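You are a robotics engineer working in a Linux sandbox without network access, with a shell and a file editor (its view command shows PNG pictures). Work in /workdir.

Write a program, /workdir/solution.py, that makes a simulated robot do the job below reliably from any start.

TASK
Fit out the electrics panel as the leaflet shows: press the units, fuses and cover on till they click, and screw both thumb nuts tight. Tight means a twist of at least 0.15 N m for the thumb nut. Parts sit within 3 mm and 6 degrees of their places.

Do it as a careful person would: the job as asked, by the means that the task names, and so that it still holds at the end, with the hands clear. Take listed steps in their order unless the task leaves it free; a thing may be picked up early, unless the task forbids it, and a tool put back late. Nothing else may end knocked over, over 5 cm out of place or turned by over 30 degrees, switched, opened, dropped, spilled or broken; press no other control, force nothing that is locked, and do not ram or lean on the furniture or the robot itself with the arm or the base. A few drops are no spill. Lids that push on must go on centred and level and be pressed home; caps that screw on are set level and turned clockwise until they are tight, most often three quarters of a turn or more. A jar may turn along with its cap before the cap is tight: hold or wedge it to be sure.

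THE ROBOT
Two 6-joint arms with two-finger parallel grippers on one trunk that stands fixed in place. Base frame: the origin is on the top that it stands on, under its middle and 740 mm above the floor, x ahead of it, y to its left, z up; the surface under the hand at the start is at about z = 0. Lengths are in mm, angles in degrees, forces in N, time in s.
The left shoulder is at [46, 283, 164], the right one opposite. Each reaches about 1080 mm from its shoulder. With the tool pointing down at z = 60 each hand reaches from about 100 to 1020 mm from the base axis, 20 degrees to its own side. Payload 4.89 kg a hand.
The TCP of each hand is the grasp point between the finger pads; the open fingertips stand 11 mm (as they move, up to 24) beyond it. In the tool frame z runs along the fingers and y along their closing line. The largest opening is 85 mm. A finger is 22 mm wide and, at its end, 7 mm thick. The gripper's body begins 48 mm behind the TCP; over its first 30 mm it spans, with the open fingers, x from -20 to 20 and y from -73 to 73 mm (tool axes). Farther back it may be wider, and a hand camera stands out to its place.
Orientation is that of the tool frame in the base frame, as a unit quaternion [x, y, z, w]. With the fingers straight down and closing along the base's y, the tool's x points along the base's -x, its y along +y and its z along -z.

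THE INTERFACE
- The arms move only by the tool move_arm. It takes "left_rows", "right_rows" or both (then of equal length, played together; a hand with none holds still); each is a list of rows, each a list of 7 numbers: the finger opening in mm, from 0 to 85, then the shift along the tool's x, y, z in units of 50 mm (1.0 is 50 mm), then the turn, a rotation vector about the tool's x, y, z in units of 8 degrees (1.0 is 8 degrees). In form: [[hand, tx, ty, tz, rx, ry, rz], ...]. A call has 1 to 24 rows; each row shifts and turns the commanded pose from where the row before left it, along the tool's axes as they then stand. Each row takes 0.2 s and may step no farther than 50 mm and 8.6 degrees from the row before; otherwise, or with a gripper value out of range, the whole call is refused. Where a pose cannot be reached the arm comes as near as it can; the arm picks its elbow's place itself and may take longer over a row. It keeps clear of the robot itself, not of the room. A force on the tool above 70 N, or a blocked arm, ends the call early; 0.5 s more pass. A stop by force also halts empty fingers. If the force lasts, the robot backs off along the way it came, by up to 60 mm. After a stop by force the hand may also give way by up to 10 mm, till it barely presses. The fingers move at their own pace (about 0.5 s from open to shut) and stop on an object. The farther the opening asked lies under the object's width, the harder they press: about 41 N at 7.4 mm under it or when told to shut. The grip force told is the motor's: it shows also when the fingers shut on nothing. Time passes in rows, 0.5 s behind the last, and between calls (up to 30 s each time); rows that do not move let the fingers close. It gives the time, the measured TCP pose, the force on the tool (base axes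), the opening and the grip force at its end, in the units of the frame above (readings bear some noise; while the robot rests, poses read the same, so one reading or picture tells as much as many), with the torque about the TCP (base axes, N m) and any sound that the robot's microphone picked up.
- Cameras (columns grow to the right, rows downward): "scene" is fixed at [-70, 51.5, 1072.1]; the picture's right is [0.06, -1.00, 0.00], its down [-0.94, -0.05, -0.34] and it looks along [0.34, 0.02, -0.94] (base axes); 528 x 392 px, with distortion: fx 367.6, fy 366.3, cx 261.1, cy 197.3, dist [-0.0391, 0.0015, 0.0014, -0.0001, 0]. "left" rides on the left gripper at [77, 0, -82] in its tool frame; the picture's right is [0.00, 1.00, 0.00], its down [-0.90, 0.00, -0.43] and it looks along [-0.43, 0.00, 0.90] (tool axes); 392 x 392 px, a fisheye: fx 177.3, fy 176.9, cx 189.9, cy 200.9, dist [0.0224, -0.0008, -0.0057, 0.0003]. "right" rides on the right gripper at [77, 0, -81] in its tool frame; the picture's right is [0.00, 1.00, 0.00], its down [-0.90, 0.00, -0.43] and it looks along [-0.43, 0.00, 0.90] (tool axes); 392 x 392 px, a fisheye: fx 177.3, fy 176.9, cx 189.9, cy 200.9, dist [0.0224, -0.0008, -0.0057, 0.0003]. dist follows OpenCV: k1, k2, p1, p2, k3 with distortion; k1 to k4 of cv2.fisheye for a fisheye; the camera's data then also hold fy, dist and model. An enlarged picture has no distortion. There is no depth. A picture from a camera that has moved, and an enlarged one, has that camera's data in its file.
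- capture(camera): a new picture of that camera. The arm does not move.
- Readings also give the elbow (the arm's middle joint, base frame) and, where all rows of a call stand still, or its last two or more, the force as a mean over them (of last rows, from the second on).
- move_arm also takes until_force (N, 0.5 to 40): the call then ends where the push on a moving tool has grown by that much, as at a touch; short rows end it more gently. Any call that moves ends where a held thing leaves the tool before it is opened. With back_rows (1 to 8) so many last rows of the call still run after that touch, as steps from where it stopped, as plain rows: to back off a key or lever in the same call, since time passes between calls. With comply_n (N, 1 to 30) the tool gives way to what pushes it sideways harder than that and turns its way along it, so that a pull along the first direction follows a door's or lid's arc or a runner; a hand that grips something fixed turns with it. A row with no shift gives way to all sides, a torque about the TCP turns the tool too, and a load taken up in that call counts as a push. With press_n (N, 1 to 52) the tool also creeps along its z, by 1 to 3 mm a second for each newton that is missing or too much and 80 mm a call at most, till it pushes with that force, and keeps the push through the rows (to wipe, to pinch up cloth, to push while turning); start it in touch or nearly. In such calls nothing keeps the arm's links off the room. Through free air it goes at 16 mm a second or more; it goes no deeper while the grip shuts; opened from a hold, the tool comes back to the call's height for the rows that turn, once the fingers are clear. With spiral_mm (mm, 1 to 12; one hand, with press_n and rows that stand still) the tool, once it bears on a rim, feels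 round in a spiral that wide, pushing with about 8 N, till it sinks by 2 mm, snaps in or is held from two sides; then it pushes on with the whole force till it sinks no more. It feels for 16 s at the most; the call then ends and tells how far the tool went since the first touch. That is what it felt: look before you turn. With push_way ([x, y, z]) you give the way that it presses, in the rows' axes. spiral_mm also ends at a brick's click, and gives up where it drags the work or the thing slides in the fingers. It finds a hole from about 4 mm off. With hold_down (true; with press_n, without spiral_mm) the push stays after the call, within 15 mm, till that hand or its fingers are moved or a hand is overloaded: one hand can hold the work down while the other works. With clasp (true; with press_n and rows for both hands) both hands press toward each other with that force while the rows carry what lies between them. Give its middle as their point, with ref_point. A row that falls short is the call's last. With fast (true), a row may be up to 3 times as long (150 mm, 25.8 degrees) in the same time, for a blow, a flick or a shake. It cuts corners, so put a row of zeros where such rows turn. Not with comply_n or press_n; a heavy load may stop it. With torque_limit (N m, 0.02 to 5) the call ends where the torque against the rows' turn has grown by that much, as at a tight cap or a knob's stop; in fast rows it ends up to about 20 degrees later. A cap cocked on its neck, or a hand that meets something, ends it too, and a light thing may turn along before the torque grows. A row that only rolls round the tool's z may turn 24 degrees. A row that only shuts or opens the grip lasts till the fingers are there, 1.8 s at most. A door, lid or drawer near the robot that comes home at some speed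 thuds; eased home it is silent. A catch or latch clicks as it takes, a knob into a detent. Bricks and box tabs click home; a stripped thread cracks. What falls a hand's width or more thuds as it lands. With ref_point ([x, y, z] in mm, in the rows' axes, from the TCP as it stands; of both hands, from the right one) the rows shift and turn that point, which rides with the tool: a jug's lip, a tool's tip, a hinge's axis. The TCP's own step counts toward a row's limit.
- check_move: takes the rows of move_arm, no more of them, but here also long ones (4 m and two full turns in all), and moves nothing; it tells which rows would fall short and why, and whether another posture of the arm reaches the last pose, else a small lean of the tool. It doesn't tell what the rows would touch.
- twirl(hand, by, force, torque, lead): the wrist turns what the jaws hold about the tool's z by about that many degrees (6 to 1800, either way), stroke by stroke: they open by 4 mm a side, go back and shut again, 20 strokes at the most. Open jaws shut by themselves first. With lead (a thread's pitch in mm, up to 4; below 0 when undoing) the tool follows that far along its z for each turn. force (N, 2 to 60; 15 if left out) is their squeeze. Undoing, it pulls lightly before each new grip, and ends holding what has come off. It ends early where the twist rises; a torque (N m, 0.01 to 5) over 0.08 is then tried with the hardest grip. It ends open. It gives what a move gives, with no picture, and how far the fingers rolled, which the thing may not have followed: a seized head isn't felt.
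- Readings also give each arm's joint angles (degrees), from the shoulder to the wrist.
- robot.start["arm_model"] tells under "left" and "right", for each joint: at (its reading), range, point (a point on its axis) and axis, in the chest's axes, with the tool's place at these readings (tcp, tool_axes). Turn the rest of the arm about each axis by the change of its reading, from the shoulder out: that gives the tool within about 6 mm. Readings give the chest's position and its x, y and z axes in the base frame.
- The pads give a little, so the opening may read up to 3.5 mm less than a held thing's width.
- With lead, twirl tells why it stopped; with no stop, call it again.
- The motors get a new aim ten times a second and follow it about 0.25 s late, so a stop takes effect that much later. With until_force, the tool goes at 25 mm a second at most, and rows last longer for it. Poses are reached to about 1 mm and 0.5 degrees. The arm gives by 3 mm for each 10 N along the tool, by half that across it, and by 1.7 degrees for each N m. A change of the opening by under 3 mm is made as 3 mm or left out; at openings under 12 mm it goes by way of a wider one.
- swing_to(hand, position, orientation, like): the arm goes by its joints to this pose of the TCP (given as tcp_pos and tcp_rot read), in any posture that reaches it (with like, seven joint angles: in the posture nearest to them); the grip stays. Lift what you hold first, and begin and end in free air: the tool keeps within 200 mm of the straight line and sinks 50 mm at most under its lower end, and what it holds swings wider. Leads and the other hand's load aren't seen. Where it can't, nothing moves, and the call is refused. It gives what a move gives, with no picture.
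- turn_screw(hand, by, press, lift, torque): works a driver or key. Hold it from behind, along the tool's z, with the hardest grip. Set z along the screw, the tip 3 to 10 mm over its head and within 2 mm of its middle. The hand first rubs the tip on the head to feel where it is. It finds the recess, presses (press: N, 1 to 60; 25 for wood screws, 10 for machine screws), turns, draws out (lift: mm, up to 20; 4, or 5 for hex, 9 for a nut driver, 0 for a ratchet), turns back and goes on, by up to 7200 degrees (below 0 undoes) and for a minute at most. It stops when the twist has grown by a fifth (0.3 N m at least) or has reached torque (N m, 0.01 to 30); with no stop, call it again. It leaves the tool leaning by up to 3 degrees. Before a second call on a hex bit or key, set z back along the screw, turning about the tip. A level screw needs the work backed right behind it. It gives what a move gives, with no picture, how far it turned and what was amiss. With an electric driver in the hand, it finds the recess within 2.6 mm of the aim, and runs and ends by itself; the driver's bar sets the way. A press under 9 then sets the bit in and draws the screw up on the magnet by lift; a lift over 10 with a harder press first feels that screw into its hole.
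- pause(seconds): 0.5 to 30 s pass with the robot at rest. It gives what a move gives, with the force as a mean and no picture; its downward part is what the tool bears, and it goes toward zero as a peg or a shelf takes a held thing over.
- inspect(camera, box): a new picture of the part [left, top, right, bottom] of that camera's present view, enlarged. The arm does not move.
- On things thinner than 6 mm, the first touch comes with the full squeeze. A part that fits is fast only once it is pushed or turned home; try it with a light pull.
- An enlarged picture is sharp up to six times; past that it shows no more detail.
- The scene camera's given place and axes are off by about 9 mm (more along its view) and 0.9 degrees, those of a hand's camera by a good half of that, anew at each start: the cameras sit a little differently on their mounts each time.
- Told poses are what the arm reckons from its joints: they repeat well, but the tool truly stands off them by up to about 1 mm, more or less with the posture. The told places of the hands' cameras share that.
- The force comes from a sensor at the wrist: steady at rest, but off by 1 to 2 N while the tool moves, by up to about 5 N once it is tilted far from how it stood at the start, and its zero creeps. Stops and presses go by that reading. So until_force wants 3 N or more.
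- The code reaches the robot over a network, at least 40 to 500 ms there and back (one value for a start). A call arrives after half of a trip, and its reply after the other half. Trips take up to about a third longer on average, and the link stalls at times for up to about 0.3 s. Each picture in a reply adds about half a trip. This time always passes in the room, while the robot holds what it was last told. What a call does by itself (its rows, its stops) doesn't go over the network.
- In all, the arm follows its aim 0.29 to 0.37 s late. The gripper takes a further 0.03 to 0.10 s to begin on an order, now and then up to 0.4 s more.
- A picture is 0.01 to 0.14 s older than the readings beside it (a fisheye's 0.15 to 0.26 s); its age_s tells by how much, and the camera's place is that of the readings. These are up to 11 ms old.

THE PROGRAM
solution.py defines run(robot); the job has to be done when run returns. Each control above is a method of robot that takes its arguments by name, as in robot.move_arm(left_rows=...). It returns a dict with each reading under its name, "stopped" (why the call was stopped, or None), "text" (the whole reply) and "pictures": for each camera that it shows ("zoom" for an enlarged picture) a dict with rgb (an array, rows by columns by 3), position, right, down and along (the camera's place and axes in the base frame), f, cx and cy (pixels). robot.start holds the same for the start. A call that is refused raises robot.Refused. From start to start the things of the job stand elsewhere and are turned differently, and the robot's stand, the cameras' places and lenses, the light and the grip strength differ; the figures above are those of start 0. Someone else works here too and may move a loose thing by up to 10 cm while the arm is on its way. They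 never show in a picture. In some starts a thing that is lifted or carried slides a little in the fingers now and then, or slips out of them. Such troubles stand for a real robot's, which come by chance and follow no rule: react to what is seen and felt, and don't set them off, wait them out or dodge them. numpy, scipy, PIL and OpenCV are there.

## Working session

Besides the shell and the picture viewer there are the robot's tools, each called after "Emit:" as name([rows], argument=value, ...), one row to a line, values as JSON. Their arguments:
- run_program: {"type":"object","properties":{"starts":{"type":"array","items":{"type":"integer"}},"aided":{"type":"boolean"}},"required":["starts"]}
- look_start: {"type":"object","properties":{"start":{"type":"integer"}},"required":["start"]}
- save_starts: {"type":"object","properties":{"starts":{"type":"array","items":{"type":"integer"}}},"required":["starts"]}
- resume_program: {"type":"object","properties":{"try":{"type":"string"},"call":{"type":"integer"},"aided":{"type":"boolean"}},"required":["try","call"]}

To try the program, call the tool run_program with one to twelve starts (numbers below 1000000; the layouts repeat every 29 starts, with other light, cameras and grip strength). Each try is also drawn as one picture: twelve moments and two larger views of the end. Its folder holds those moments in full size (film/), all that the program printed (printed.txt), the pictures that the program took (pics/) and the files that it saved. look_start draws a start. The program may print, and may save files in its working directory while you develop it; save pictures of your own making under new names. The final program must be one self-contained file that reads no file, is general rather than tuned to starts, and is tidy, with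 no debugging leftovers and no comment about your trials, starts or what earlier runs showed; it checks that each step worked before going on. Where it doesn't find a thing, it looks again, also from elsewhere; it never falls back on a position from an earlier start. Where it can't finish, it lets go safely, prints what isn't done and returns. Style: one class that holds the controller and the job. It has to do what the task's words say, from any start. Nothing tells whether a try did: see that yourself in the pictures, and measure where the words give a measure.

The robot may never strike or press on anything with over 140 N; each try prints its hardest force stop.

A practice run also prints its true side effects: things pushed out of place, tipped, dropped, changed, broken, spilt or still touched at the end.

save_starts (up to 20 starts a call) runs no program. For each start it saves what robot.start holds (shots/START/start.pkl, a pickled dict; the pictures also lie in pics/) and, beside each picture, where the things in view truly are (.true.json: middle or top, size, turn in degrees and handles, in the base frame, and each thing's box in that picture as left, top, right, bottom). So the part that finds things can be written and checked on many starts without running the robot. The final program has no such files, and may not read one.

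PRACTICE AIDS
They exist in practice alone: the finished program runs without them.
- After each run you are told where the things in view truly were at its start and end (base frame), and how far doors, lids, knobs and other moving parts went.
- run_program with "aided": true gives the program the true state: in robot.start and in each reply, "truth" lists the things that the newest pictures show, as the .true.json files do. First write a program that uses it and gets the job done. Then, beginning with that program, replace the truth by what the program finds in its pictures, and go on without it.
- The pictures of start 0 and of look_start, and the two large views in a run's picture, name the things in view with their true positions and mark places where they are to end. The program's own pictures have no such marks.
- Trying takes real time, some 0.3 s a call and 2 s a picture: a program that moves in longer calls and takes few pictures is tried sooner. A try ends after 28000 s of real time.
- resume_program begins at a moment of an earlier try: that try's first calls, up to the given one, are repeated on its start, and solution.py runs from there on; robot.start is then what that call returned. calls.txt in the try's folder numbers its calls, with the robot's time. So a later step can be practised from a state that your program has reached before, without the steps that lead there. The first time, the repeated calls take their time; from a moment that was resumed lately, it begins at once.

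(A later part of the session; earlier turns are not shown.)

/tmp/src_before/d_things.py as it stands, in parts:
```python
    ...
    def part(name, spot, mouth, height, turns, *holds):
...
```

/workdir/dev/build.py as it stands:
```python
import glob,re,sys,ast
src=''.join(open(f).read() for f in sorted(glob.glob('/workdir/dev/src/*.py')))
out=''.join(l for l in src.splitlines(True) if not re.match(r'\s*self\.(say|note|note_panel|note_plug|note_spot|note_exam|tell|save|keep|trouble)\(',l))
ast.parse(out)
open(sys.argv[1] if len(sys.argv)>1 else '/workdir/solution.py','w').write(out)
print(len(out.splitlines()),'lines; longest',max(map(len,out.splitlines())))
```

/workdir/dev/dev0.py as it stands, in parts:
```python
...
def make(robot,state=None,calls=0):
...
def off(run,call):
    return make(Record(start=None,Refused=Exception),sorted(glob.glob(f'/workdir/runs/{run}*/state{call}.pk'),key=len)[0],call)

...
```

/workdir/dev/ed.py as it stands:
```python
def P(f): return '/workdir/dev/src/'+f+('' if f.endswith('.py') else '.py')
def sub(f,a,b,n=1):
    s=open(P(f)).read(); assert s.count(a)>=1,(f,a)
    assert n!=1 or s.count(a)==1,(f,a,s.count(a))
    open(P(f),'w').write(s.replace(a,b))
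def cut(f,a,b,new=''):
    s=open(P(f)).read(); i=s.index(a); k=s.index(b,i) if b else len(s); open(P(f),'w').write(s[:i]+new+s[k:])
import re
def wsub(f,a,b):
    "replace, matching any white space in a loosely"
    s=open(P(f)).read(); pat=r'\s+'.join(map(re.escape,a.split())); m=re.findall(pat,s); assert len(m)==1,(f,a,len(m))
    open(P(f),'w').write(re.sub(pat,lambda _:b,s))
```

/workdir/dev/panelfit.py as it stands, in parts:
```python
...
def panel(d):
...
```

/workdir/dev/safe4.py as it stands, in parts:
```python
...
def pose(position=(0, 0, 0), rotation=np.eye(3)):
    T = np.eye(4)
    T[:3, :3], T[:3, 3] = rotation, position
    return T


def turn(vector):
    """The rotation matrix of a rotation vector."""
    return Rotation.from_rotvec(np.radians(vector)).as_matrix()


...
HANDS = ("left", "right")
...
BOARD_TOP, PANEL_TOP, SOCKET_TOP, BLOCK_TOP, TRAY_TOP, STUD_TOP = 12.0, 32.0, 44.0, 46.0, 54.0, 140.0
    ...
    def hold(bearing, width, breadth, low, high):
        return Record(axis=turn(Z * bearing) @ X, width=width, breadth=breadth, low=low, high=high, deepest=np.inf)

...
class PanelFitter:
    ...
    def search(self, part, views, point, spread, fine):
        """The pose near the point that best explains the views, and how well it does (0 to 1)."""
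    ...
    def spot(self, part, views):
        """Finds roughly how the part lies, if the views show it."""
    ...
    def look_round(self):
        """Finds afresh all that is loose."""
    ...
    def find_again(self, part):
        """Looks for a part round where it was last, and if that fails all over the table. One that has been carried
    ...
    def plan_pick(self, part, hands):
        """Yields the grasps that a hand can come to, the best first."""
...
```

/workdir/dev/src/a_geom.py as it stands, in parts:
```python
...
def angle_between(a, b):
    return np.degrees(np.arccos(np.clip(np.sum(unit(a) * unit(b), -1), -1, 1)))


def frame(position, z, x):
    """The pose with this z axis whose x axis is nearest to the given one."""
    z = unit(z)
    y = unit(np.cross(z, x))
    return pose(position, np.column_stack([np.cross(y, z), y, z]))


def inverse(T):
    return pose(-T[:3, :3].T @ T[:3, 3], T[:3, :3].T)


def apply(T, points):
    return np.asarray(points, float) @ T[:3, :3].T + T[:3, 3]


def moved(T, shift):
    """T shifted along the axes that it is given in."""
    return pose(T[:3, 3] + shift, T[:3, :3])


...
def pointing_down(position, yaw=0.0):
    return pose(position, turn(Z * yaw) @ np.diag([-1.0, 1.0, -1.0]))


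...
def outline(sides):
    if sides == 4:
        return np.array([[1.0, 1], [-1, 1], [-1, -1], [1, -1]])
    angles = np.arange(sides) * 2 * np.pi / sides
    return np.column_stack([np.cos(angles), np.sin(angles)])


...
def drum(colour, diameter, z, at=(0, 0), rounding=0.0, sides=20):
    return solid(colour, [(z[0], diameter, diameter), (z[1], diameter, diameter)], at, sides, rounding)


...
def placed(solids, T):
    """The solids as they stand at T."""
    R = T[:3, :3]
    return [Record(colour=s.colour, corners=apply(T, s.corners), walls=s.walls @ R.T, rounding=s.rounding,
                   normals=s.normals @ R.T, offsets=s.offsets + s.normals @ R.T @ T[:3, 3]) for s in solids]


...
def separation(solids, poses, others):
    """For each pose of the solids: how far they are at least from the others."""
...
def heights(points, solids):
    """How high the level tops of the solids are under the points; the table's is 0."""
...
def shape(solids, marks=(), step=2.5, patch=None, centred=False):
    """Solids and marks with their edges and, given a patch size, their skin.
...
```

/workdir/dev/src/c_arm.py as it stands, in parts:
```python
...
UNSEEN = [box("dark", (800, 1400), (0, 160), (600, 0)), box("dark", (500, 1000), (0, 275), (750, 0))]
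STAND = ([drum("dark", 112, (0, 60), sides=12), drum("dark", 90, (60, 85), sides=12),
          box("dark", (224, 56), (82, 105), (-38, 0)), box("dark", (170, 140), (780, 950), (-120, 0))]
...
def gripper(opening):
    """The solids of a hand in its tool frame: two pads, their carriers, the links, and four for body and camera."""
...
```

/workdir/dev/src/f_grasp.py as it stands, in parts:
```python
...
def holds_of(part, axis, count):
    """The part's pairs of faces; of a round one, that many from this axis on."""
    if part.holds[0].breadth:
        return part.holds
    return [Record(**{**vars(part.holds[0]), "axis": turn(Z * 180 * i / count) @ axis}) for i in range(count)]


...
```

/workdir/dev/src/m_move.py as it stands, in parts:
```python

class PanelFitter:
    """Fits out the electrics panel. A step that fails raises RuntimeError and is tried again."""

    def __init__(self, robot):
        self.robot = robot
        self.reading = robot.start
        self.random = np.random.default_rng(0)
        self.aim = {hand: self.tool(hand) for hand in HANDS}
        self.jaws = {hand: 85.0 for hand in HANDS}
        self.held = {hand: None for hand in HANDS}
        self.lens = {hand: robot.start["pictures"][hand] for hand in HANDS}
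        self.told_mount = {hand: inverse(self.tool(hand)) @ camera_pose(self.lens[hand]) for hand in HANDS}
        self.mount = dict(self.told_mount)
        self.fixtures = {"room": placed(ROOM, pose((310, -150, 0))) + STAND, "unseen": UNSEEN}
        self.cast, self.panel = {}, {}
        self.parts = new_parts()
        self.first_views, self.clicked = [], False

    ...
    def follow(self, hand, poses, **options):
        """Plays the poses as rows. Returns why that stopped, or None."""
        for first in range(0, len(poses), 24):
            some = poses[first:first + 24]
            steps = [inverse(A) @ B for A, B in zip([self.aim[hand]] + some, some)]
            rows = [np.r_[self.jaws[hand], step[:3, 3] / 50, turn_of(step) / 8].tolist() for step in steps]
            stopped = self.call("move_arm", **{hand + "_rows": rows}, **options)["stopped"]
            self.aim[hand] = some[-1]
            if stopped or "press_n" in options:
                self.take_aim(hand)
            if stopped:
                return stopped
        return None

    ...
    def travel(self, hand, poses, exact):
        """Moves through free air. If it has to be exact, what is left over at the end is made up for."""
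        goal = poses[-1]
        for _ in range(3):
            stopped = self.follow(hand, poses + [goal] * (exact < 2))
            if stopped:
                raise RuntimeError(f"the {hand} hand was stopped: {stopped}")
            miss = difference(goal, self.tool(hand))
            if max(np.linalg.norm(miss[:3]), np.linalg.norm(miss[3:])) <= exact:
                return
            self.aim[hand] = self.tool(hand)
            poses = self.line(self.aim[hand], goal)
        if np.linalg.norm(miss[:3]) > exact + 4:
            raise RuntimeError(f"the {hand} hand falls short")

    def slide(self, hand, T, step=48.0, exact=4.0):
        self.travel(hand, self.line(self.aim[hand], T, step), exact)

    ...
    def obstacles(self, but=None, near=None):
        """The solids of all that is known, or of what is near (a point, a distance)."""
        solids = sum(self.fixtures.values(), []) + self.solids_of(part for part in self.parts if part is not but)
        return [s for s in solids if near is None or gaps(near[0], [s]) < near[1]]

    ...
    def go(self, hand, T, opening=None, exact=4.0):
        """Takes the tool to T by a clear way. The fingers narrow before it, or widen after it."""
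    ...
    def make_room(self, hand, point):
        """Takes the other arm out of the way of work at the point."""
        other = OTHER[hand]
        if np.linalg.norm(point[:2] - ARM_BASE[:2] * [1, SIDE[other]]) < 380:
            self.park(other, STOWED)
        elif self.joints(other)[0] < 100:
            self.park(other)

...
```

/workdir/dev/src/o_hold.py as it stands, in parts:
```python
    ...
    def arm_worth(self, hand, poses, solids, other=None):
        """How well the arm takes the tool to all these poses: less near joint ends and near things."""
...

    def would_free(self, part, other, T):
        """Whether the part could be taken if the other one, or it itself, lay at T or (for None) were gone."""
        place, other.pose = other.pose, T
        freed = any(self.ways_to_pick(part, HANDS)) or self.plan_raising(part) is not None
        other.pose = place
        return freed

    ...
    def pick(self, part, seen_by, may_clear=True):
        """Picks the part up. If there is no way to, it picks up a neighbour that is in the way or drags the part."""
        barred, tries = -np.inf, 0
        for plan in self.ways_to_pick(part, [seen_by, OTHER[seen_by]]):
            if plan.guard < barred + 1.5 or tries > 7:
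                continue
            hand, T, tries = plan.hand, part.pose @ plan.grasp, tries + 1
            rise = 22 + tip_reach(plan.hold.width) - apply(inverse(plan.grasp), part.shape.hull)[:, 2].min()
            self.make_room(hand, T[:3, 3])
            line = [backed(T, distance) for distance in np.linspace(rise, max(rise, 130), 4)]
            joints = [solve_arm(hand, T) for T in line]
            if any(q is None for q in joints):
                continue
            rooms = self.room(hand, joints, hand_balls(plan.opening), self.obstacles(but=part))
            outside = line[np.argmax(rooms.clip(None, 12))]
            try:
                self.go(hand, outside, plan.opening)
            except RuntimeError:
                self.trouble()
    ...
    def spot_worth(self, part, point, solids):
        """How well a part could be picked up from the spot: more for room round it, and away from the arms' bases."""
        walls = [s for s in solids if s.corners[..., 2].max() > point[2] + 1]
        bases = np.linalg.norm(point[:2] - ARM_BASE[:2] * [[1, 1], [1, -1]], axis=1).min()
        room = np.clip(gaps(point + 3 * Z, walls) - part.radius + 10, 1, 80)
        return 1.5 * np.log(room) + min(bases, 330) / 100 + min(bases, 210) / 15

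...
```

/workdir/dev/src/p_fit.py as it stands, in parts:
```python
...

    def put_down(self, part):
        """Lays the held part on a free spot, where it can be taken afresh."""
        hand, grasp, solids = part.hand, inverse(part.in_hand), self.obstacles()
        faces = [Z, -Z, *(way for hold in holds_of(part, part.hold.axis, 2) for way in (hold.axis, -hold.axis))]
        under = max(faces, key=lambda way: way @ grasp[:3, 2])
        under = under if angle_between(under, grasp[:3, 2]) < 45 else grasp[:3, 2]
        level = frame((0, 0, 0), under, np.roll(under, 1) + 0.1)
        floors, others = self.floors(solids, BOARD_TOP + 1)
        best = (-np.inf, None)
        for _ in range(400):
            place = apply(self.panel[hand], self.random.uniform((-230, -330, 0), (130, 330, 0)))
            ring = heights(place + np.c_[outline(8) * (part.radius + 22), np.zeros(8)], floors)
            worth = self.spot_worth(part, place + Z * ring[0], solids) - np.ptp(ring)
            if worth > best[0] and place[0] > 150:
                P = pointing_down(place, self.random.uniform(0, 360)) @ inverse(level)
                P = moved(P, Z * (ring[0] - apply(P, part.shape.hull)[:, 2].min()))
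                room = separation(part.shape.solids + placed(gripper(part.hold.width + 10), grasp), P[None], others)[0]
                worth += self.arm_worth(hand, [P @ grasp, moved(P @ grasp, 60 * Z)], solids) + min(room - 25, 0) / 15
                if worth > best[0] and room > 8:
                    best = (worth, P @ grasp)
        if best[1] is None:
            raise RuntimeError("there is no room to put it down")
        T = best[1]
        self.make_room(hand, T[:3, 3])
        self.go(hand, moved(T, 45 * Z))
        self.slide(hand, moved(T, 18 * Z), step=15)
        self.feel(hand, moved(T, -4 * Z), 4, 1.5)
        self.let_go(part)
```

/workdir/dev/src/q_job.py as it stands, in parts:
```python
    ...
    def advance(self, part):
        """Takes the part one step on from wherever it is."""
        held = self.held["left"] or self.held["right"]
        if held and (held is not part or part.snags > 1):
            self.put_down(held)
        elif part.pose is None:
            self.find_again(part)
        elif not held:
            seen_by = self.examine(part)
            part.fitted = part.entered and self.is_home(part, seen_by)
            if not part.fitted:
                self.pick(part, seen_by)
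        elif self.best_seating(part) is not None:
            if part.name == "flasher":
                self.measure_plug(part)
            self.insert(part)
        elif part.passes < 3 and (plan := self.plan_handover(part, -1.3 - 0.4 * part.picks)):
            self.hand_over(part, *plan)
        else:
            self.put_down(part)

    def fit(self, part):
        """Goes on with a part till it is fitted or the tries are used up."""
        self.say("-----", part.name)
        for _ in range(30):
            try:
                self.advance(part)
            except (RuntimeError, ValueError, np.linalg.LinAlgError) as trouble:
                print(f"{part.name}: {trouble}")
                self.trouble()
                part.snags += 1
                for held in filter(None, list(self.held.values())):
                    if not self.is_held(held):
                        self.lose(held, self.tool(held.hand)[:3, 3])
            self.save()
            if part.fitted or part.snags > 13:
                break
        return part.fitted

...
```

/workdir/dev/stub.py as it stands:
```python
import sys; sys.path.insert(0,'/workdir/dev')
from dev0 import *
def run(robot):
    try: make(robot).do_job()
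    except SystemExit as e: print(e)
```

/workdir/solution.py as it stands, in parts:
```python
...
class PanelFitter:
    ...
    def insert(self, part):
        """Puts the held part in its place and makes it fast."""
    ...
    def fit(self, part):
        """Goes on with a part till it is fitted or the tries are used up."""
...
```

```bash
cd /workdir/dev; sed -n 1,40p dev0.py; sed -n 64,140p dev0.py | cut -c1-220; cat src/d_things.py | sed -n 75,140p
```

```text
import os,sys,re,traceback
sys.path.insert(0,'/workdir/dev')
from devutil import *
G=load(); G.pop("run"); globals().update(G)
np.set_printoptions(suppress=True,precision=1,linewidth=200)
class Dev(PanelFitter):
    quiet=False; shots=0
    def say(s,*a): print(f"[{s.robot.calls} {s.reading['clock']:.0f}s]",*a,flush=True,file=open('log.txt','a'))
    def true(s,part,T):
        L=s.robot.truth; L=L['things'] if isinstance(L,dict) else L or []
        L=[t for t in L if kind(t)==part.name]
        if not L: return ''
        t=min(L,key=lambda t:np.linalg.norm(T[:3,3]-t['centre']))
        return f"err {T[:3,3]-t['centre']} tilt {angle_between(T[:3,2],Z):.1f}/{t['tilt']}"+(str([(round(t['centre'][1]),t['centre'][2],t.get('yaw')) for t in L]) if part.name=="thumb nut" and part.entered else "")
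    def snap(s,tag,items,view):
        s.shots+=1; cv2.imwrite(f'v{s.shots:03d}_{tag}.jpg',draw(G,items,view)[:,:,::-1])
    def note(s,tag,part,view,T,borne):
        was=view.tool@part.in_hand if part.hand==view.hand else part.pose; d=difference(T,was); R=view.tool[:3,:3]
        s.say(tag,part.name,view.hand,f'b{borne:.2f}',d[:3]@R,d[3:]@R,s.true(part,T),f'v{s.shots+1}'); s.snap(tag,[(part.shape,T)],view)
    def note_panel(s,view,seat,T,borne):
        d=difference(T@seat,s.panel[view.hand]@seat); s.say('panel',f'b{borne:.2f}',d[:3],d[3:],f'v{s.shots+1}'); s.snap('panel',[(PANEL,T)],view)
    def note_plug(s,part,views,T,fits):
        s.shots+=1; s.say('plug',difference(T,part.in_hand),' '.join(f'{turn_of(inverse(part.in_hand)@F)[2]:.0f}:{b:.2f}' for F,b in sorted(fits,key=lambda f:-f[1])[:7]),f'v{s.shots}')
        cv2.imwrite(f'v{s.shots:03d}_plug.jpg',np.hstack([cv2.resize(draw(G,[(part.shape,T)],v),(700,700)) for v in views])[:,:,::-1]); pickle.dump((views,part.in_hand),open('plug.pk','wb'))
    def tell(s,hand,T,tag=''):
        r=s.reading; s.say(tag,'off',difference(s.tool(hand),T),'F',s.force(hand),'M',r[hand+'_ft_torque'],'op',s.opening(hand),[l.split('; the commanded')[0].split('hand): ')[-1] for l in r['text'].split('\n') if not re.match(r'(left|right|chest)[_ ]|clock|.*stops so far',l)])
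    def state(s):
        if not getattr(s,'first_file',None) and s.first_views:
            s.first_file=os.path.abspath('first.pk'); pickle.dump([Record(**{**vars(v),'tones':{}}) for v in s.first_views],open(s.first_file,'wb'))
        return dict(first_file=getattr(s,'first_file',None),mount=s.mount,told_mount=s.told_mount,lens=s.lens,cast=s.cast,panel=s.panel,fixtures=s.fixtures,aim=s.aim,jaws=s.jaws,reading={k:v for k,v in s.reading.items() if k not in('pictures','truth')},
            parts=[{k:v for k,v in vars(p).items() if k not in('shape','holds')} for p in s.parts])
    def save(s,tag=''):
        pickle.dump(s.state(),open(f'state{s.robot.calls}.pk','wb')); s.say('saved',tag)
    def trouble(s):
        e=sys.exc_info()[1]; s.say('TROUBLE',repr(e)[:200],'|',' '.join(f.name for f in traceback.extract_tb(e.__traceback__)[1:]),s.reading.get('heard') or '')
        if not isinstance(e,RuntimeError): s.say(traceback.format_exc()[-600:])
        s.troubles=getattr(s,'troubles',0)+1
        if s.troubles>s.patience: raise SystemExit('too many troubles')
    patience=10
    drop_rate=0; dice=None; panel_only=False
        if part.pose is None: s.say('spot',part.name,'NONE'); return
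        L=[t for t in s.robot.ever.values() if kind(t)==part.name]; e=min([np.linalg.norm(part.pose[:3,3]-t['centre']) for t in L],default=-1)
        if e>8 or q<0.45 or part.misses or part.picks: s.say('spot',part.name,round(q,2),part.pose[:3,3],f'err {e:.0f}')
    def note_exam(s,part,views,T,q):
        if T is None: s.say('exam',part.name,'NONE'); return
        s.say('exam',part.name,views[0].hand,f'q{q:.2f}',T[:3,3].round(),s.true(part,T),f'v{s.shots+1}'); s.shots+=1
        cv2.imwrite(f'v{s.shots:03d}_exam.jpg',np.hstack([draw(G,[(part.shape,T)],v) for v in views])[:,:,::-1])
    def compare(s,part,earlier):
        V=PanelFitter.compare(s,part,earlier); s.shots+=1
        pickle.dump((s.state(),[Record(**{**vars(v),'tones':{}}) for v in V],[next(i for i,f in enumerate(s.first_views) if f is b) for b in earlier],[p is part for p in s.parts].index(True),list(s.robot.ever.values())),
        return V
    def keep(s,views):
        if s.robot.ever and not os.path.exists(f'/workdir/data2/{start_number()}.pkl'):
            pickle.dump(dict(survey=[Record(**{**vars(v),'tones':{}}) for v in views],truth=list(s.robot.ever.values()),told=s.told_mount,mount=s.mount,panel=s.panel),open(f'/workdir/data2/{start_number()}.pkl','wb'))
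def make(robot,state=None,calls=0):
    r=Spy(robot); r.calls=calls
    if state is None: return Dev(r)
    S=pickle.load(open(state,'rb')); j=Dev.__new__(Dev); j.robot=r; j.reading=robot.start; j.random=np.random.default_rng(0); j.parts=new_parts(); j.held={h:None for h in HANDS}; j.surveyed=True; j.clicked=False
    for p,d in zip(j.parts,S.pop('parts')):
        vars(p).update({k:v for k,v in d.items() if k in('pose','hand','in_hand','fitted','hold','examined','last_at','misses','picks','passes','snags','worked_from','tight','entered')})
        if p.hand: j.held[p.hand]=p
    vars(j).update(S); j.first_views=pickle.load(open(S['first_file'],'rb')) if S.get('first_file') else []
    for v in j.first_views: v.fresh=None
    for p in j.parts: j.limit_bites(p)
    if robot.start: j.reading=robot.start
    return j
def off(run,call):
    return make(Record(start=None,Refused=Exception),sorted(glob.glob(f'/workdir/runs/{run}*/state{call}.pk'),key=len)[0],call)

def go_on(j,which=range(13)):
    all(j.fit(j.parts[i]) for i in which if not j.parts[i].fitted)
class Replay:
    """serves the recorded pictures of a run, by call number"""
    Refused=Exception
    def __init__(s,run):
        s.dir=glob.glob(f'/workdir/runs/{run}')[0]; s.n=int(s.dir.split('start')[-1]); s.start=pickle.load(open(f'/workdir/shots/{s.n}/start.pkl','rb'))
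    def view(s,j,k,hand,opening=85):
        p=json.load(open(f'{s.dir}/pics/{k:03d}_zoom.json')); p=p.get('camera',p) if 'f' not in p else p
        tool=camera_pose(p)@inverse(j.told_mount[hand])
        return Record(rgb=cv2.imread(f'{s.dir}/pics/{k:03d}_zoom.png')[:,:,::-1].copy(),f=p['f'],centre=np.array([p['cx'],p['cy']]),hand=hand,tool=tool,camera=tool@j.mount[hand],tones={},screens=placed(gripper(opening)[:
    def calls(s): return sorted(int(f.split('/')[-1][:-9]) for f in glob.glob(s.dir+'/pics/*_zoom.png'))
         box("red", (10, 13), (84, 91), (-16.5, 47)), box("dark", (10, 13), (84, 91), (-16.5, -47))], (), 4, 9, True),
    "clamp bar": shape(
        [box("light", (18.2, 164), (0, 8))],
        [mark((6.5, 6.5), z, (0, y), 12, way, "dark") for y in (71, -71) for z, way in ((8, 1), (0, -1))], 4, 5, True),
    "thumb nut": shape(
        [drum("dark", 23, (4, 14), sides=16), drum("dark", 13.5, (0, 4.5), sides=16)],
        [mark((6.6, 6.6), z, sides=12, facing=way, colour="dark") for z, way in ((14, 1), (0, -1))], 1.7, 3.5, True),
}
NUT_BOSS = shape(SHAPES["thumb nut"].solids[1:], step=1.2)


def new_part(name, spot, mouth, height, turns, *holds):
    """A part with the spot of the panel that its underside goes to, the heights at which it enters and sits,
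    in how many turned positions it fits, and the pairs of faces that it can be held by."""
    model, middle = SHAPES[name], Z * SHAPES[name].size[2] / 2
    shares = np.linspace(-1, 1, int(model.size.max() / np.sort(model.size)[1] + 0.8) + 2)[1:-1]
    balls = shares[:, None] * np.eye(3)[model.size.argmax()] * model.size.max() * 0.65
    radius = np.linalg.norm(model.hull[:, None] - balls, axis=2).min(1).max()
    return Record(
        name=name, shape=model, radius=np.linalg.norm(model.hull, axis=1).max(), holds=holds,
        balls=np.c_[balls, np.full(len(balls), radius)], home=pose(HOMES[name] + middle) if name in HOMES else None,
        seat=pose((*spot, height) + middle), depth=mouth - height,
        turns=[pose(rotation=turn(Z * angle)) for angle in range(0, 360, 360 // turns)],
        clicks=name not in ("battery", "clamp bar", "thumb nut"),
        pose=None, examined=False, last_at=None, misses=[],  # what is known of where it lies
        hand=None, hold=None, in_hand=None,  # how it is held
        entered=False, fitted=False, tight=False, worked_from=None, picks=0, passes=0, snags=0)  # how far it has come


def new_parts():
    """The parts in the leaflet's order."""
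    def hold(bearing, width, breadth, low, high):
        return Record(axis=turn(Z * bearing) @ X, width=width, breadth=breadth, low=low, high=high, deepest=np.inf)

    def plug_in(name, turns, *holds):
        return new_part(name, SOCKETS[name][0], SOCKET_TOP, SOCKET_TOP - PLUG_LENGTH, turns, *holds)

    return [plug_in("ignition unit", 2, hold(0, 24, 56, 12, 49), hold(90, 62, 18, 12, 49)),
            plug_in("regulator", 2, hold(0, 26, 46, 9, 43), hold(90, 46, 26, 9, 43)),
            plug_in("flasher", 2, hold(0, 30, 0, 9, 40)),
            plug_in("relay", 4, hold(0, 28, 24, 11, 35), hold(90, 28, 24, 11, 35)),
            *[new_part(colour + " fuse", spot, BLOCK_TOP, BLOCK_TOP - BLADE_LENGTH, 2,
                       hold(90, 6, 19, 7, 19.3), hold(0, 19, 4.7, 7, 19.3)) for colour, spot in SLOTS.items()],
            new_part("cover", BLOCK, BLOCK_TOP, 37.5, 2, hold(0, 35, 105, 0, 25.5)),
            new_part("battery", TRAY, TRAY_TOP, PANEL_TOP, 1, hold(0, 46, 113, 0, 85)),
            new_part("clamp bar", TRAY, STUD_TOP, PANEL_TOP + 85, 2, hold(0, 18, 164, 0, 8)),
            *[new_part("thumb nut", spot, STUD_TOP, PANEL_TOP + 93, 12, hold(0, 23, 0, 4, 14)) for spot in STUDS]]


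def misses_at(part, point):
    """How often the part was looked for in vain at the point."""
    return sum(np.linalg.norm(point - miss) < min(part.radius + 5, 35) for miss in part.misses)


def distinct(part, poses):
    """Leaves out the poses that are much like an earlier one."""
    kept, turns = [], np.array(part.turns)
    for T in poses:
        if all(np.linalg.norm(turn_of(inverse(other) @ T @ turns), axis=1).min() > 14 for other in kept):
            kept.append(T)
    return kept


PANEL_SPOTS = [(0, -80, 40), (-10, 72, 40)]
STATIONS = [("left", (450, 100)), ("left", (450, 330)), ("left", (320, 260)), ("right", (450, -170)),
            ("right", (450, -400)), ("right", (320, -330)), ("right", (200, -100)), ("right", (210, 170))]
```

```bash
cd /workdir; python - <<'EOF'
import glob,re
for f in sorted(glob.glob('runs/0[5-7]*/log.txt')):
    out=[]
    for l in open(f):
        if re.search(r'\] twirl off',l):
            r=re.search(r'rolled: ([\d.]+)',l); st=re.search(r"strokes: (\d+)",l); w=re.search(r"stopped: (.{12})",l)
            out.append(f"{float(r[1]):.0f}/{st[1]}"+('' if not w else 'T' if 'twist' in w[1] else '!'))
        elif '] at nut' in l: out.append('|')
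    if '|' in out: print(f[5:18],' '.join(out[out.index('|'):]))
EOF
grep -h "turns too hard" runs/074_start319/log.txt | head -1 | cut -c150-500
```

```text
052_start11/l | 670/7T | 571/5T | 11/2T
052_start15/l | 658/6T | 577/6T | 0/2T
052_start17/l | 671/7T | 528/7T | 143/6T
052_start2/lo | 666/6T | 561/7T | 0/2T
052_start6/lo | 659/6T | 564/5T | 0/2T
052_start7/lo | 720/7 0/2T | 476/9! | 40/2T | 182/6T
052_start9/lo | 650/6T | 541/5T | 0/2T
053_start49/l | 651/6T | 613/7T | 1/2T
053_start51/l | 662/7T | 541/7T | 0/2T
053_start52/l | 647/6T | 575/6T | 0/2T
053_start53/l | 632/6T | 540/7T | 151/5T
053_start55/l | 669/6T | 537/7T | 0/2T
053_start56/l | 660/6T | 551/7T | 26/2T
053_start57/l | 646/6T | 566/6T | 0/2T
062_start218/ | 672/6T | 572/6T | 211/4T | 0/2T
062_start241/ | 651/6T | 574/5T | 0/2T
062_start259/ | 648/6T | 561/8T | 0/2T
062_start276/ | 659/6T | 577/6T | 25/2T
062_start282/ | 690/7T | 417/7! | 47/2T | 0/2T
062_start294/ | 657/6T | 585/6T | 0/2T
074_start310/ | 623/6T | 572/7T | 0/2T
074_start315/ | 641/6T | 560/6T | 0/2T
074_start316/ | 663/6T | 584/6T | 0/2T
074_start317/ | 667/6T | 561/9T | 0/2T
074_start318/ | 666/6T | 558/5T | 1/2T
074_start319/ | 646/6T | 570/5! | 0/2T | 190/4T | 0/2T
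, 'stopped: it turns too hard, or the strokes slip, at about 0.24 N m']
```

```bash
cd /workdir; python - <<'EOF'
import glob,re
for f in sorted(glob.glob('runs/0[4-7]*/log.txt')):
    cur=None; out=[]
    for l in open(f):
        m=re.search(r'----- (.*)',l)
        if m: cur=m[1].strip()
        m=re.search(r'\] pre (.*?) (left|right) ',l)
        if m and cur and m[1]!=cur: out.append(f'{cur}<-{m[1]}')
    if out: print(f[5:18],out)
EOF
cd dev; cat > t_put.py <<'EOF'
from dev0 import *
import time
j=off('074_start314',485)
p=j.parts[6]
print(p.name,p.hand,p.hold.width)
for T in [None]:
    pass
def pw(T):
    place,p.pose=p.pose,T
    t=time.time(); w=next((q.worth for q in j.plan_pick(p,HANDS)),-np.inf); p.pose=place
    return w,time.time()-t
for x,y in [(414,149),(250,-300),(250,200),(260,-200),(400,-300),(230,0),(220,100),(300,150),(300,-250)]:
    out=[]
    for yaw in range(0,360,45):
        T=pose((x,y,15),turn(Z*yaw)@turn(X*90))
        if abs(T[2,:3]@p.holds[0].axis)<0.9: T=pose((x,y,15),turn(Z*yaw)@turn(Y*90))
        w,t=pw(T); out.append(f'{w:.1f}')
    print(x,y,out,round(t,2))
EOF
ls ../runs/074_start314/state*.pk | tr '\n' ' ' | sed 's/[^ ]*state//g' | cut -c1-400; python t_put.py
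```

```text
045_start6/lo ['relay<-battery']
052_start11/l ['green fuse<-battery']
074_start314/ ['yellow fuse<-battery']
074_start319/ ['red fuse<-thumb nut']
108.pk 121.pk 142.pk 158.pk 171.pk 195.pk 210.pk 233.pk 257.pk 271.pk 288.pk 311.pk 318.pk 344.pk 359.pk 374.pk 398.pk 413.pk 430.pk 447.pk 462.pk 485.pk 490.pk 516.pk 537.pk 539.pk 540.pk 542.pk 547.pk 65.pk 89.pk 93.pk 
yellow fuse right 19
414 149 ['-3.8', '-3.8', '-6.6', '-4.5', '-inf', '-4.4', '-6.7', '-3.7'] 0.29
250 -300 ['-inf', '-inf', '-6.7', '-inf', '-inf', '-inf', '-inf', '-inf'] 0.22
250 200 ['-inf', '-inf', '-5.7', '-inf', '-inf', '-inf', '-4.0', '-inf'] 0.24
260 -200 ['-5.6', '-inf', '-3.9', '-3.7', '-3.8', '-inf', '-5.6', '-4.7'] 0.3
400 -300 ['-5.4', '-3.9', '-3.7', '-3.7', '-3.7', '-5.6', '-3.8', '-4.0'] 0.24
230 0 ['-4.3', '-5.8', '-5.0', '-5.4', '-5.9', '-4.1', '-3.8', '-4.1'] 0.29
220 100 ['-3.9', '-4.1', '-3.9', '-3.9', '-3.9', '-3.9', '-3.9', '-4.1'] 0.22
300 150 ['-4.1', '-3.9', '-3.9', '-3.9', '-3.8', '-4.0', '-3.9', '-4.0'] 0.27
300 -250 ['-3.9', '-3.7', '-3.7', '-3.7', '-5.6', '-4.5', '-3.7', '-5.5'] 0.31
```

```bash
cd /workdir/dev; sed -n 1,30p src/c_arm.py | cut -c1-130; python - <<'EOF'
from ed import *
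cut("p_fit.py", "    def put_down(self, part):", "        self.make_room(hand, T[:3, 3])\n        self.go(hand, moved(T, 45 * Z))\n        self.slide(hand, moved(T, 18 * Z)", '''    def spots_for(self, part):
        """Yields poses at which the hand can lay the held part down, each with its worth; the roomiest first."""
        hand, grasp, solids = part.hand, inverse(part.in_hand), self.obstacles()
        faces = [Z, -Z, *(way for hold in holds_of(part, part.hold.axis, 2) for way in (hold.axis, -hold.axis))]
        under = max(faces, key=lambda way: way @ grasp[:3, 2])
        under = under if angle_between(under, grasp[:3, 2]) < 45 else grasp[:3, 2]
        level = frame((0, 0, 0), under, np.roll(under, 1) + 0.1)
        floors, others = self.floors(solids, BOARD_TOP + 1)
        places, spots = apply(self.panel[hand], self.random.uniform((-230, -330, 0), (130, 330, 0), (400, 3))), []
        for place in places[places[:, 0] > 150]:
            ring = heights(place + np.c_[outline(8) * (part.radius + 22), np.zeros(8)], floors)
            spots.append((self.spot_worth(part, place + Z * ring[0], solids) - np.ptp(ring), place, ring[0]))
        for worth, place, height in sorted(spots, key=lambda spot: -spot[0]):
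            P = pointing_down(place, self.random.uniform(0, 360)) @ inverse(level)
            P = moved(P, Z * (height - apply(P, part.shape.hull)[:, 2].min()))
            room = separation(part.shape.solids + placed(gripper(part.hold.width + 10), grasp), P[None], others)[0]
            worth += self.arm_worth(hand, [P @ grasp, moved(P @ grasp, 60 * Z)], solids) + min(room - 25, 0) / 15
            if worth > -np.inf and room > 8:
                yield worth, P

    def put_down(self, part):
        """Lays the held part on a free spot, where it can be taken afresh."""
        spots = list(itertools.islice(self.spots_for(part), 16))
        if not spots:
            raise RuntimeError("there is no room to put it down")
        _, P = max(spots, key=lambda spot: spot[0] + self.pick_worth(part, spot[1]))
        hand, T = part.hand, P @ inverse(part.in_hand)
''')
sub("o_hold.py", "    def would_free(self, part, other, T):", '''    def pick_worth(self, part, T):
        """How well the part could be picked up if it lay at T."""
        place, part.pose = part.pose, T
        worth = next((plan.worth for plan in self.plan_pick(part, HANDS)), -12)
        part.pose = place
        return worth

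    def would_free(self, part, other, T):''')
sub("m_move.py", '''        """Moves through free air. If it has to be exact, what is left over at the end is made up for."""''',
 '''        """Moves through free air. If it has to be exact, what is left over at the end is made up for.
        Where the hand meets something, the space round it counts as unseen."""''')
sub("m_move.py", '''            if stopped:
                raise RuntimeError(f"the {hand} hand was stopped: {stopped}")''', '''            if stopped and "left the tool" not in stopped:
                self.fixtures["unseen"] = self.fixtures["unseen"] + placed(AROUND_BUMP, pose(self.aim[hand][:3, 3] * [1, 1, 0]))
            if stopped:
                raise InterruptedError(f"the {hand} hand was {stopped}")''')
sub("c_arm.py", "STAND = (", '''AROUND_BUMP = [drum("dark", 240, (0, 105), sides=8)]
STAND = (''')
sub("q_job.py", "except (RuntimeError, ValueError, np.linalg.LinAlgError) as trouble:", "except TROUBLES as trouble:", 0)
sub("q_job.py", '''        """Takes the part one step on from wherever it is."""
        held = self.held["left"] or self.held["right"]
        if held and (held is not part or part.snags > 1):
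            self.put_down(held)
        elif part.pose is None:
            self.find_again(part)
''', '''        """Takes the part one step on from wherever it is. First comes whatever has got lost and may be in the way."""
        held = self.held["left"] or self.held["right"]
        lost = [other for other in self.parts
                if other.pose is None and (other is part or other.last_at is not None or other.name == "battery")]
        if held and (held is not part or part.snags > 1):
            self.put_down(held)
        elif not held and self.fixtures["unseen"]:
            self.look_round()
        elif not held and lost:
            self.find_again(max(lost, key=lambda other: other.radius))
''')
sub("m_move.py", '''class PanelFitter:
    """Fits out the electrics panel. A step that fails raises RuntimeError and is tried again."""''', '''TROUBLES = (RuntimeError, InterruptedError, ValueError, np.linalg.LinAlgError)


class PanelFitter:
    """Fits out the electrics panel. A step that fails raises one of the TROUBLES and is tried again."""''')
EOF
grep -n "def drum" -A4 src/a_geom.py; head -8 src/m_move.py; tail -4 src/f_grasp.py; grep -n "stopped" /workdir/runs/0[4-7]*/log.txt | grep STOP | sed 's/.*STOP //; s/row [0-9]*/row N/; s/[0-9]* N/X N/; s/left hand\|right hand/hand/' | cut -c1-90 | sort | uniq -c | sort -rn | head -20
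```

```text
# ----------------------------------------------------------------------------
# The robot's build. The right arm is the mirror image of the left one.
# ----------------------------------------------------------------------------

HANDS = ("left", "right")
OTHER = {"left": "right", "right": "left"}
SIDE = {"left": 1.0, "right": -1.0}
ARM_BASE = np.array([60.0, 420.0, 163.9])
UPPER_ARM, FOREARM, WRIST_ASIDE, WRIST_AHEAD, HAND_LENGTH = 425.0, 392.0, 134.0, 100.0, 242.0
JOINT_RANGE = np.array([[-166, 166], [-90, 108], [14, 160], [-62, 269], [12, 166], [-171, 171]], float)
JOINT_SWING = np.array([12.0, 12.0, 8.0, 5.0, 4.0, 3.0])  # mm that a degree of each joint moves the hand
FIXED_BALLS, TRUNK_BALLS, WRIST_BALLS = 7, 16, 32  # where base and shoulder end, the upper arm ends, the wrist begins
LEAST_REACH = 120.0  # with the wrist nearer to the base's axis the arm may flip over
TRAVEL_HEIGHT = 135.0  # clears any loose thing, wherever it may have been moved
NO_BALLS = np.zeros((0, 4))
RESTING = np.array([-32.0, -15.0, 105.0, 90.0, 90.0, 0.0])
STOWED = np.array([122.0, -15.0, 50.0, 35.0, 90.0, 60.0])
ROOM = [box("mat", (3000, 3000), (-50, 0)), box("light", (3000, 100), (0, 2000), (0, 950)),
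        box("light", (100, 3000), (0, 2000), (435, 0))]  # from the panel's middle
UNSEEN = [box("dark", (800, 1400), (0, 160), (600, 0)), box("dark", (500, 1000), (0, 275), (750, 0))]
STAND = ([drum("dark", 112, (0, 60), sides=12), drum("dark", 90, (60, 85), sides=12),
          box("dark", (224, 56), (82, 105), (-38, 0)), box("dark", (170, 140), (780, 950), (-120, 0))]
         + placed([drum("dark", 40, (0, 760), sides=8)], frame((8, 0, 100), (-0.28, 0, 1), X))
         + [solid("dark", rings, ARM_BASE[:2] * [1, s], 16) for s in (1, -1)
            for rings in ([(0, 154, 154), (20, 154, 154), (60, 124, 124)], [(0, 124, 124), (235, 124, 124)])])
GUARDED = [solid("dark", [(z, 2 * r, 2 * r) for z, r in rings], ARM_BASE[:2] * [1, s], 32) for s in (1, -1)
           for rings in ([(0, 86), (25, 96), (55, 102), (85, 98), (120, 86)],
                         [(0, 84), (235, 84)])]  # barred to the hands
129:def drum(colour, diameter, z, at=(0, 0), rounding=0.0, sides=20):
130-    return solid(colour, [(z[0], diameter, diameter), (z[1], diameter, diameter)], at, sides, rounding)
131-
132-
133-def mark(size, z, at=(0, 0), sides=4, facing=1, colour=None):


TROUBLES = (RuntimeError, InterruptedError, ValueError, np.linalg.LinAlgError)


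class PanelFitter:
    """Fits out the electrics panel. A step that fails raises one of the TROUBLES and is tried again."""

def onward_worth(part, hold, tools):
    """How well the other hand could take the part from above out of each of these grasps."""
    return np.max([(other.worth + handover_worth(room_beside(hold, tools, other))).max(1)
                   for other in top_grasps(part, hold.axis)], 0)
     25 stopped in rowX N (hand): the held thing left the tool; the commanded pose is now the meas
      3 stopped in rowX N (hand): the force on the tool passed its limit at 70 N (the readings are
      2 stopped in rowX N (hand): the force on the tool passed its limit at 89 N (the readings are
      2 stopped in rowX N (hand): the force on the tool passed its limit at 87 N (the readings are
      2 stopped in rowX N (hand): the force on the tool passed its limit at 80 N (the readings are
      1 stopped in rowX N (hand): the force on the tool passed its limit at 84 N (the readings are
      1 stopped in rowX N (hand): the force on the tool passed its limit at 79 N (the readings are
      1 stopped in rowX N (hand): the force on the tool passed its limit at 75 N (the readings are
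      1 stopped in rowX N (hand): the force on the tool passed its limit at 102 N (the readings ar
```

```bash
cd /workdir/dev; python - <<'EOF'
from ed import *
sub("m_move.py", '''            if stopped and "left the tool" not in stopped:
                self.fixtures["unseen"] = self.fixtures["unseen"] + placed(AROUND_BUMP, pose(self.aim[hand][:3, 3] * [1, 1, 0]))
            if stopped:
                raise''', '''            if stopped:
                if "left the tool" not in stopped:
                    self.fixtures["unseen"] += [drum("dark", 240, (0, 105), self.aim[hand][:2, 3], sides=8)]
                raise''')
sub("m_move.py", '"unseen": UNSEEN}', '"unseen": list(UNSEEN)}')
sub("c_arm.py", '''AROUND_BUMP = [drum("dark", 240, (0, 105), sides=8)]
''', '')
EOF
sed -i 's/if not isinstance(e,RuntimeError)/if not isinstance(e,(RuntimeError,InterruptedError))/' dev0.py
cat stub_res.py; cat res.txt; python build.py /tmp/s.py; python lint.py /tmp/s.py | grep -v "undefined top"
cat > t_put2.py <<'EOF'
from dev0 import *
import time
for call in (485,537):
  j=off('074_start314',call)
  p=j.parts[6]
  for k in range(3):
    t=time.time()
    spots=list(itertools.islice(j.spots_for(p),16))
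    L=[(w+j.pick_worth(p,P),w,P[:3,3].round()) for w,P in spots]
    print(call,[f'{a:.1f}/{a-w:.1f}' for a,w,_ in L[:8]],max(L,key=lambda l:l[0]),round(time.time()-t,1))
EOF
python t_put2.py
```

```text
import sys; sys.path.insert(0,'/workdir/dev')
from dev0 import *
def run(robot):
    run,call=open('/workdir/dev/res.txt').read().split()[:2]
    j=make(robot,f'/workdir/runs/{run}/state{call}.pk',int(call)); j.patience=4
    b=j.parts[9]; b.snags=0; print('fitted',j.fit(b))
067_start27 139
2419 lines; longest 120
unused top []
unknown self. set()
485 ['18.9/-3.7', '18.4/-3.7', '18.4/-3.7', '18.4/-3.7', '18.0/-3.7', '18.0/-4.0', '17.9/-4.0', '17.9/-4.0'] (np.float64(18.912758699043653), np.float64(22.619708173204902), array([462., 167.,  15.])) 4.9
485 ['18.6/-3.7', '18.3/-4.0', '16.3/-6.1', '17.3/-4.0', '16.4/-4.1', '17.1/-4.0', '15.8/-5.1', '17.1/-4.1'] (np.float64(18.574091525270944), np.float64(22.289248004721834), array([455., 157.,  15.])) 5.1
485 ['16.7/-5.4', '18.7/-3.9', '17.7/-3.7', '18.5/-4.0', '17.8/-4.0', '17.7/-3.7', '17.5/-3.7', '17.9/-3.9'] (np.float64(18.71589750646807), np.float64(22.660119554738507), array([284., 161.,  15.])) 3.9
537 ['19.9/-3.7', '19.7/-3.8', '19.8/-3.7', '19.8/-3.7', '19.6/-3.7', '19.7/-3.7', '19.7/-3.7', '19.4/-3.7'] (np.float64(19.852678377427598), np.float64(23.60222263589054), array([449., 247.,  15.])) 2.4
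537 ['19.9/-3.8', '19.7/-3.7', '19.8/-3.7', '19.8/-3.7', '19.6/-3.7', '19.7/-3.7', '19.6/-3.7', '19.6/-3.7'] (np.float64(19.905040276227794), np.float64(23.662283621121723), array([459., 250.,  15.])) 2.7
537 ['19.8/-3.7', '19.8/-3.7', '19.5/-3.7', '18.6/-3.7', '19.2/-3.7', '18.4/-3.7', '17.9/-4.4', '17.9/-3.9'] (np.float64(19.800326843210705), np.float64(23.516588548379886), array([446., 237.,  15.])) 2.6
```

```bash
cd /workdir/dev; cat > stub_res2.py <<'EOF'
import sys; sys.path.insert(0,'/workdir/dev')
from dev0 import *
def run(robot):
    call=516 if robot.start['left_grasp_force']<5 or robot.start['left_opening']>30 else 537
    j=make(robot,f'/workdir/runs/074_start314/state{call}.pk',call); j.patience=6
    try: print(call,'fitted',j.fit(j.parts[6]))
    except SystemExit as e: print(e)
EOF
cp stub_res2.py /workdir/solution.py; sed -n '514,518p;535,539p' /workdir/runs/074_start314/calls.txt
```

```text
514 919.4 s move_arm
515 921.4 s move_arm
516 922.8 s move_arm
517 924.5 s move_arm
518 925.9 s move_arm
535 948.1 s move_arm
536 949.3 s move_arm
537 949.4 s inspect
538 956.2 s move_arm
539 961.0 s move_arm
```

Emit:
resume_program(try="074_start314", call=537)

```text
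start 314: the program ran to its end; ended at 1139 s after 96 calls; force stops 1, the hardest at 70 N; side effects: none; picture: runs/075_start314/film.png
truly, at the start (base frame, mm): bike battery middle [474.0, 262.0, 58.0], turned -162.0 degrees; battery clamp bar middle [348.0, 217.0, 26.0], turned -90.0 degrees; thumb nut middle [199.0, -10.0, 19.0], turned -46.0 degrees; thumb nut middle [172.0, 320.0, 7.0], turned 31.0 degrees; red blade fuse middle [137.0, -28.0, 3.0], turned 69.0 degrees; blue blade fuse middle [173.0, 230.0, 10.0], turned 169.0 degrees; yellow blade fuse middle [176.0, -92.0, 3.0], turned 2.0 degrees; green blade fuse middle [192.0, 282.0, 15.0], turned -170.0 degrees; fuse cover middle [233.0, -310.0, 25.0], turned -90.0 degrees; ignition unit middle [359.0, -320.0, 24.0], turned -14.0 degrees; finned regulator middle [483.0, -368.0, 25.0], turned 79.0 degrees; starter relay middle [312.0, -230.0, 26.0], turned 47.0 degrees; flasher can middle [325.0, -396.0, 27.0], turned 150.0 degrees; electrics leaflet middle [630.0, -46.0, 133.0], turned -89.0 degrees; electrics panel middle [363.0, -45.0, 76.0], turned -90.0 degrees; electrics board middle [343.0, -45.0, 11.0], turned -90.0 degrees
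truly, at the end (base frame, mm): bike battery middle [473.0, 261.0, 58.0], turned -163.0 degrees; battery clamp bar middle [348.0, 217.0, 26.0], turned -90.0 degrees; thumb nut middle [199.0, -10.0, 19.0], turned -46.0 degrees; thumb nut middle [172.0, 320.0, 7.0], turned 31.0 degrees; red blade fuse middle [315.0, 63.0, 49.0], turned 90.0 degrees; blue blade fuse middle [315.0, 39.0, 49.0], turned -90.0 degrees; yellow blade fuse middle [315.0, 15.0, 49.0], turned 90.0 degrees; green blade fuse middle [192.0, 282.0, 15.0], turned -171.0 degrees; fuse cover middle [233.0, -310.0, 25.0], turned -90.0 degrees; ignition unit middle [421.0, -130.0, 61.0], turned -90.0 degrees; finned regulator middle [367.0, -130.0, 57.0], turned -90.0 degrees; starter relay middle [311.0, -85.0, 54.0], turned 0.0 degrees; flasher can middle [311.0, -150.0, 57.0], turned 90.0 degrees; electrics panel middle [363.0, -45.0, 76.0], turned -90.0 degrees; electrics board middle [343.0, -45.0, 11.0], turned -90.0 degrees; blue work shirt middle [393.0, 500.0, 48.0], its own corners (two of the hem, then the upper outer ends) [[382.0, 594.0, 8.0], [413.0, 490.0, 6.0], [260.0, 575.0, 16.0], [451.0, 571.0, 5.0]], the middle of its top edge [364.0, 387.0, 8.0], 12% lying open
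yellow fuse: the left hand was stopped in row 22 (left hand): the force on the tool passed its limit at 70 N (the readings are from after the stop); the commanded pose is now the measured one
537 fitted True
```

Emit:
resume_program(try="074_start314", call=516)

```text
start 314: the program ran to its end; ended at 1266 s after 179 calls; force stops 0; side effects: none; picture: runs/076_start314/film.png
truly, at the start (base frame, mm): bike battery middle [474.0, 262.0, 58.0], turned -162.0 degrees; battery clamp bar middle [348.0, 217.0, 26.0], turned -90.0 degrees; thumb nut middle [199.0, -10.0, 19.0], turned -46.0 degrees; thumb nut middle [172.0, 320.0, 7.0], turned 31.0 degrees; red blade fuse middle [137.0, -28.0, 3.0], turned 69.0 degrees; blue blade fuse middle [173.0, 230.0, 10.0], turned 169.0 degrees; yellow blade fuse middle [176.0, -92.0, 3.0], turned 2.0 degrees; green blade fuse middle [192.0, 282.0, 15.0], turned -170.0 degrees; fuse cover middle [233.0, -310.0, 25.0], turned -90.0 degrees; ignition unit middle [359.0, -320.0, 24.0], turned -14.0 degrees; finned regulator middle [483.0, -368.0, 25.0], turned 79.0 degrees; starter relay middle [312.0, -230.0, 26.0], turned 47.0 degrees; flasher can middle [325.0, -396.0, 27.0], turned 150.0 degrees; electrics leaflet middle [630.0, -46.0, 133.0], turned -89.0 degrees; electrics panel middle [363.0, -45.0, 76.0], turned -90.0 degrees; electrics board middle [343.0, -45.0, 11.0], turned -90.0 degrees
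truly, at the end (base frame, mm): bike battery middle [473.0, 261.0, 58.0], turned -162.0 degrees; battery clamp bar middle [348.0, 217.0, 26.0], turned -90.0 degrees; thumb nut middle [199.0, -10.0, 19.0], turned -46.0 degrees; thumb nut middle [172.0, 320.0, 7.0], turned 31.0 degrees; red blade fuse middle [315.0, 63.0, 49.0], turned 90.0 degrees; blue blade fuse middle [315.0, 39.0, 49.0], turned -90.0 degrees; yellow blade fuse middle [315.0, 15.0, 49.0], turned -90.0 degrees; green blade fuse middle [192.0, 282.0, 15.0], turned -170.0 degrees; fuse cover middle [233.0, -310.0, 25.0], turned -90.0 degrees; ignition unit middle [421.0, -130.0, 61.0], turned -90.0 degrees; finned regulator middle [367.0, -130.0, 57.0], turned -90.0 degrees; starter relay middle [311.0, -85.0, 54.0], turned 0.0 degrees; flasher can middle [311.0, -150.0, 57.0], turned 90.0 degrees; electrics panel middle [363.0, -45.0, 76.0], turned -90.0 degrees; electrics board middle [343.0, -45.0, 11.0], turned -90.0 degrees; blue work shirt middle [393.0, 500.0, 48.0], its own corners (two of the hem, then the upper outer ends) [[382.0, 594.0, 8.0], [413.0, 490.0, 6.0], [260.0, 575.0, 16.0], [451.0, 571.0, 5.0]], the middle of its top edge [364.0, 387.0, 8.0], 12% lying open
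516 fitted True
```

```bash
cd /workdir/dev; sed -i 's/^    patience=10/    patience=16/' dev0.py; python build.py safe5.py; cp stub.py /workdir/solution.py
```

```text
2419 lines; longest 120
```

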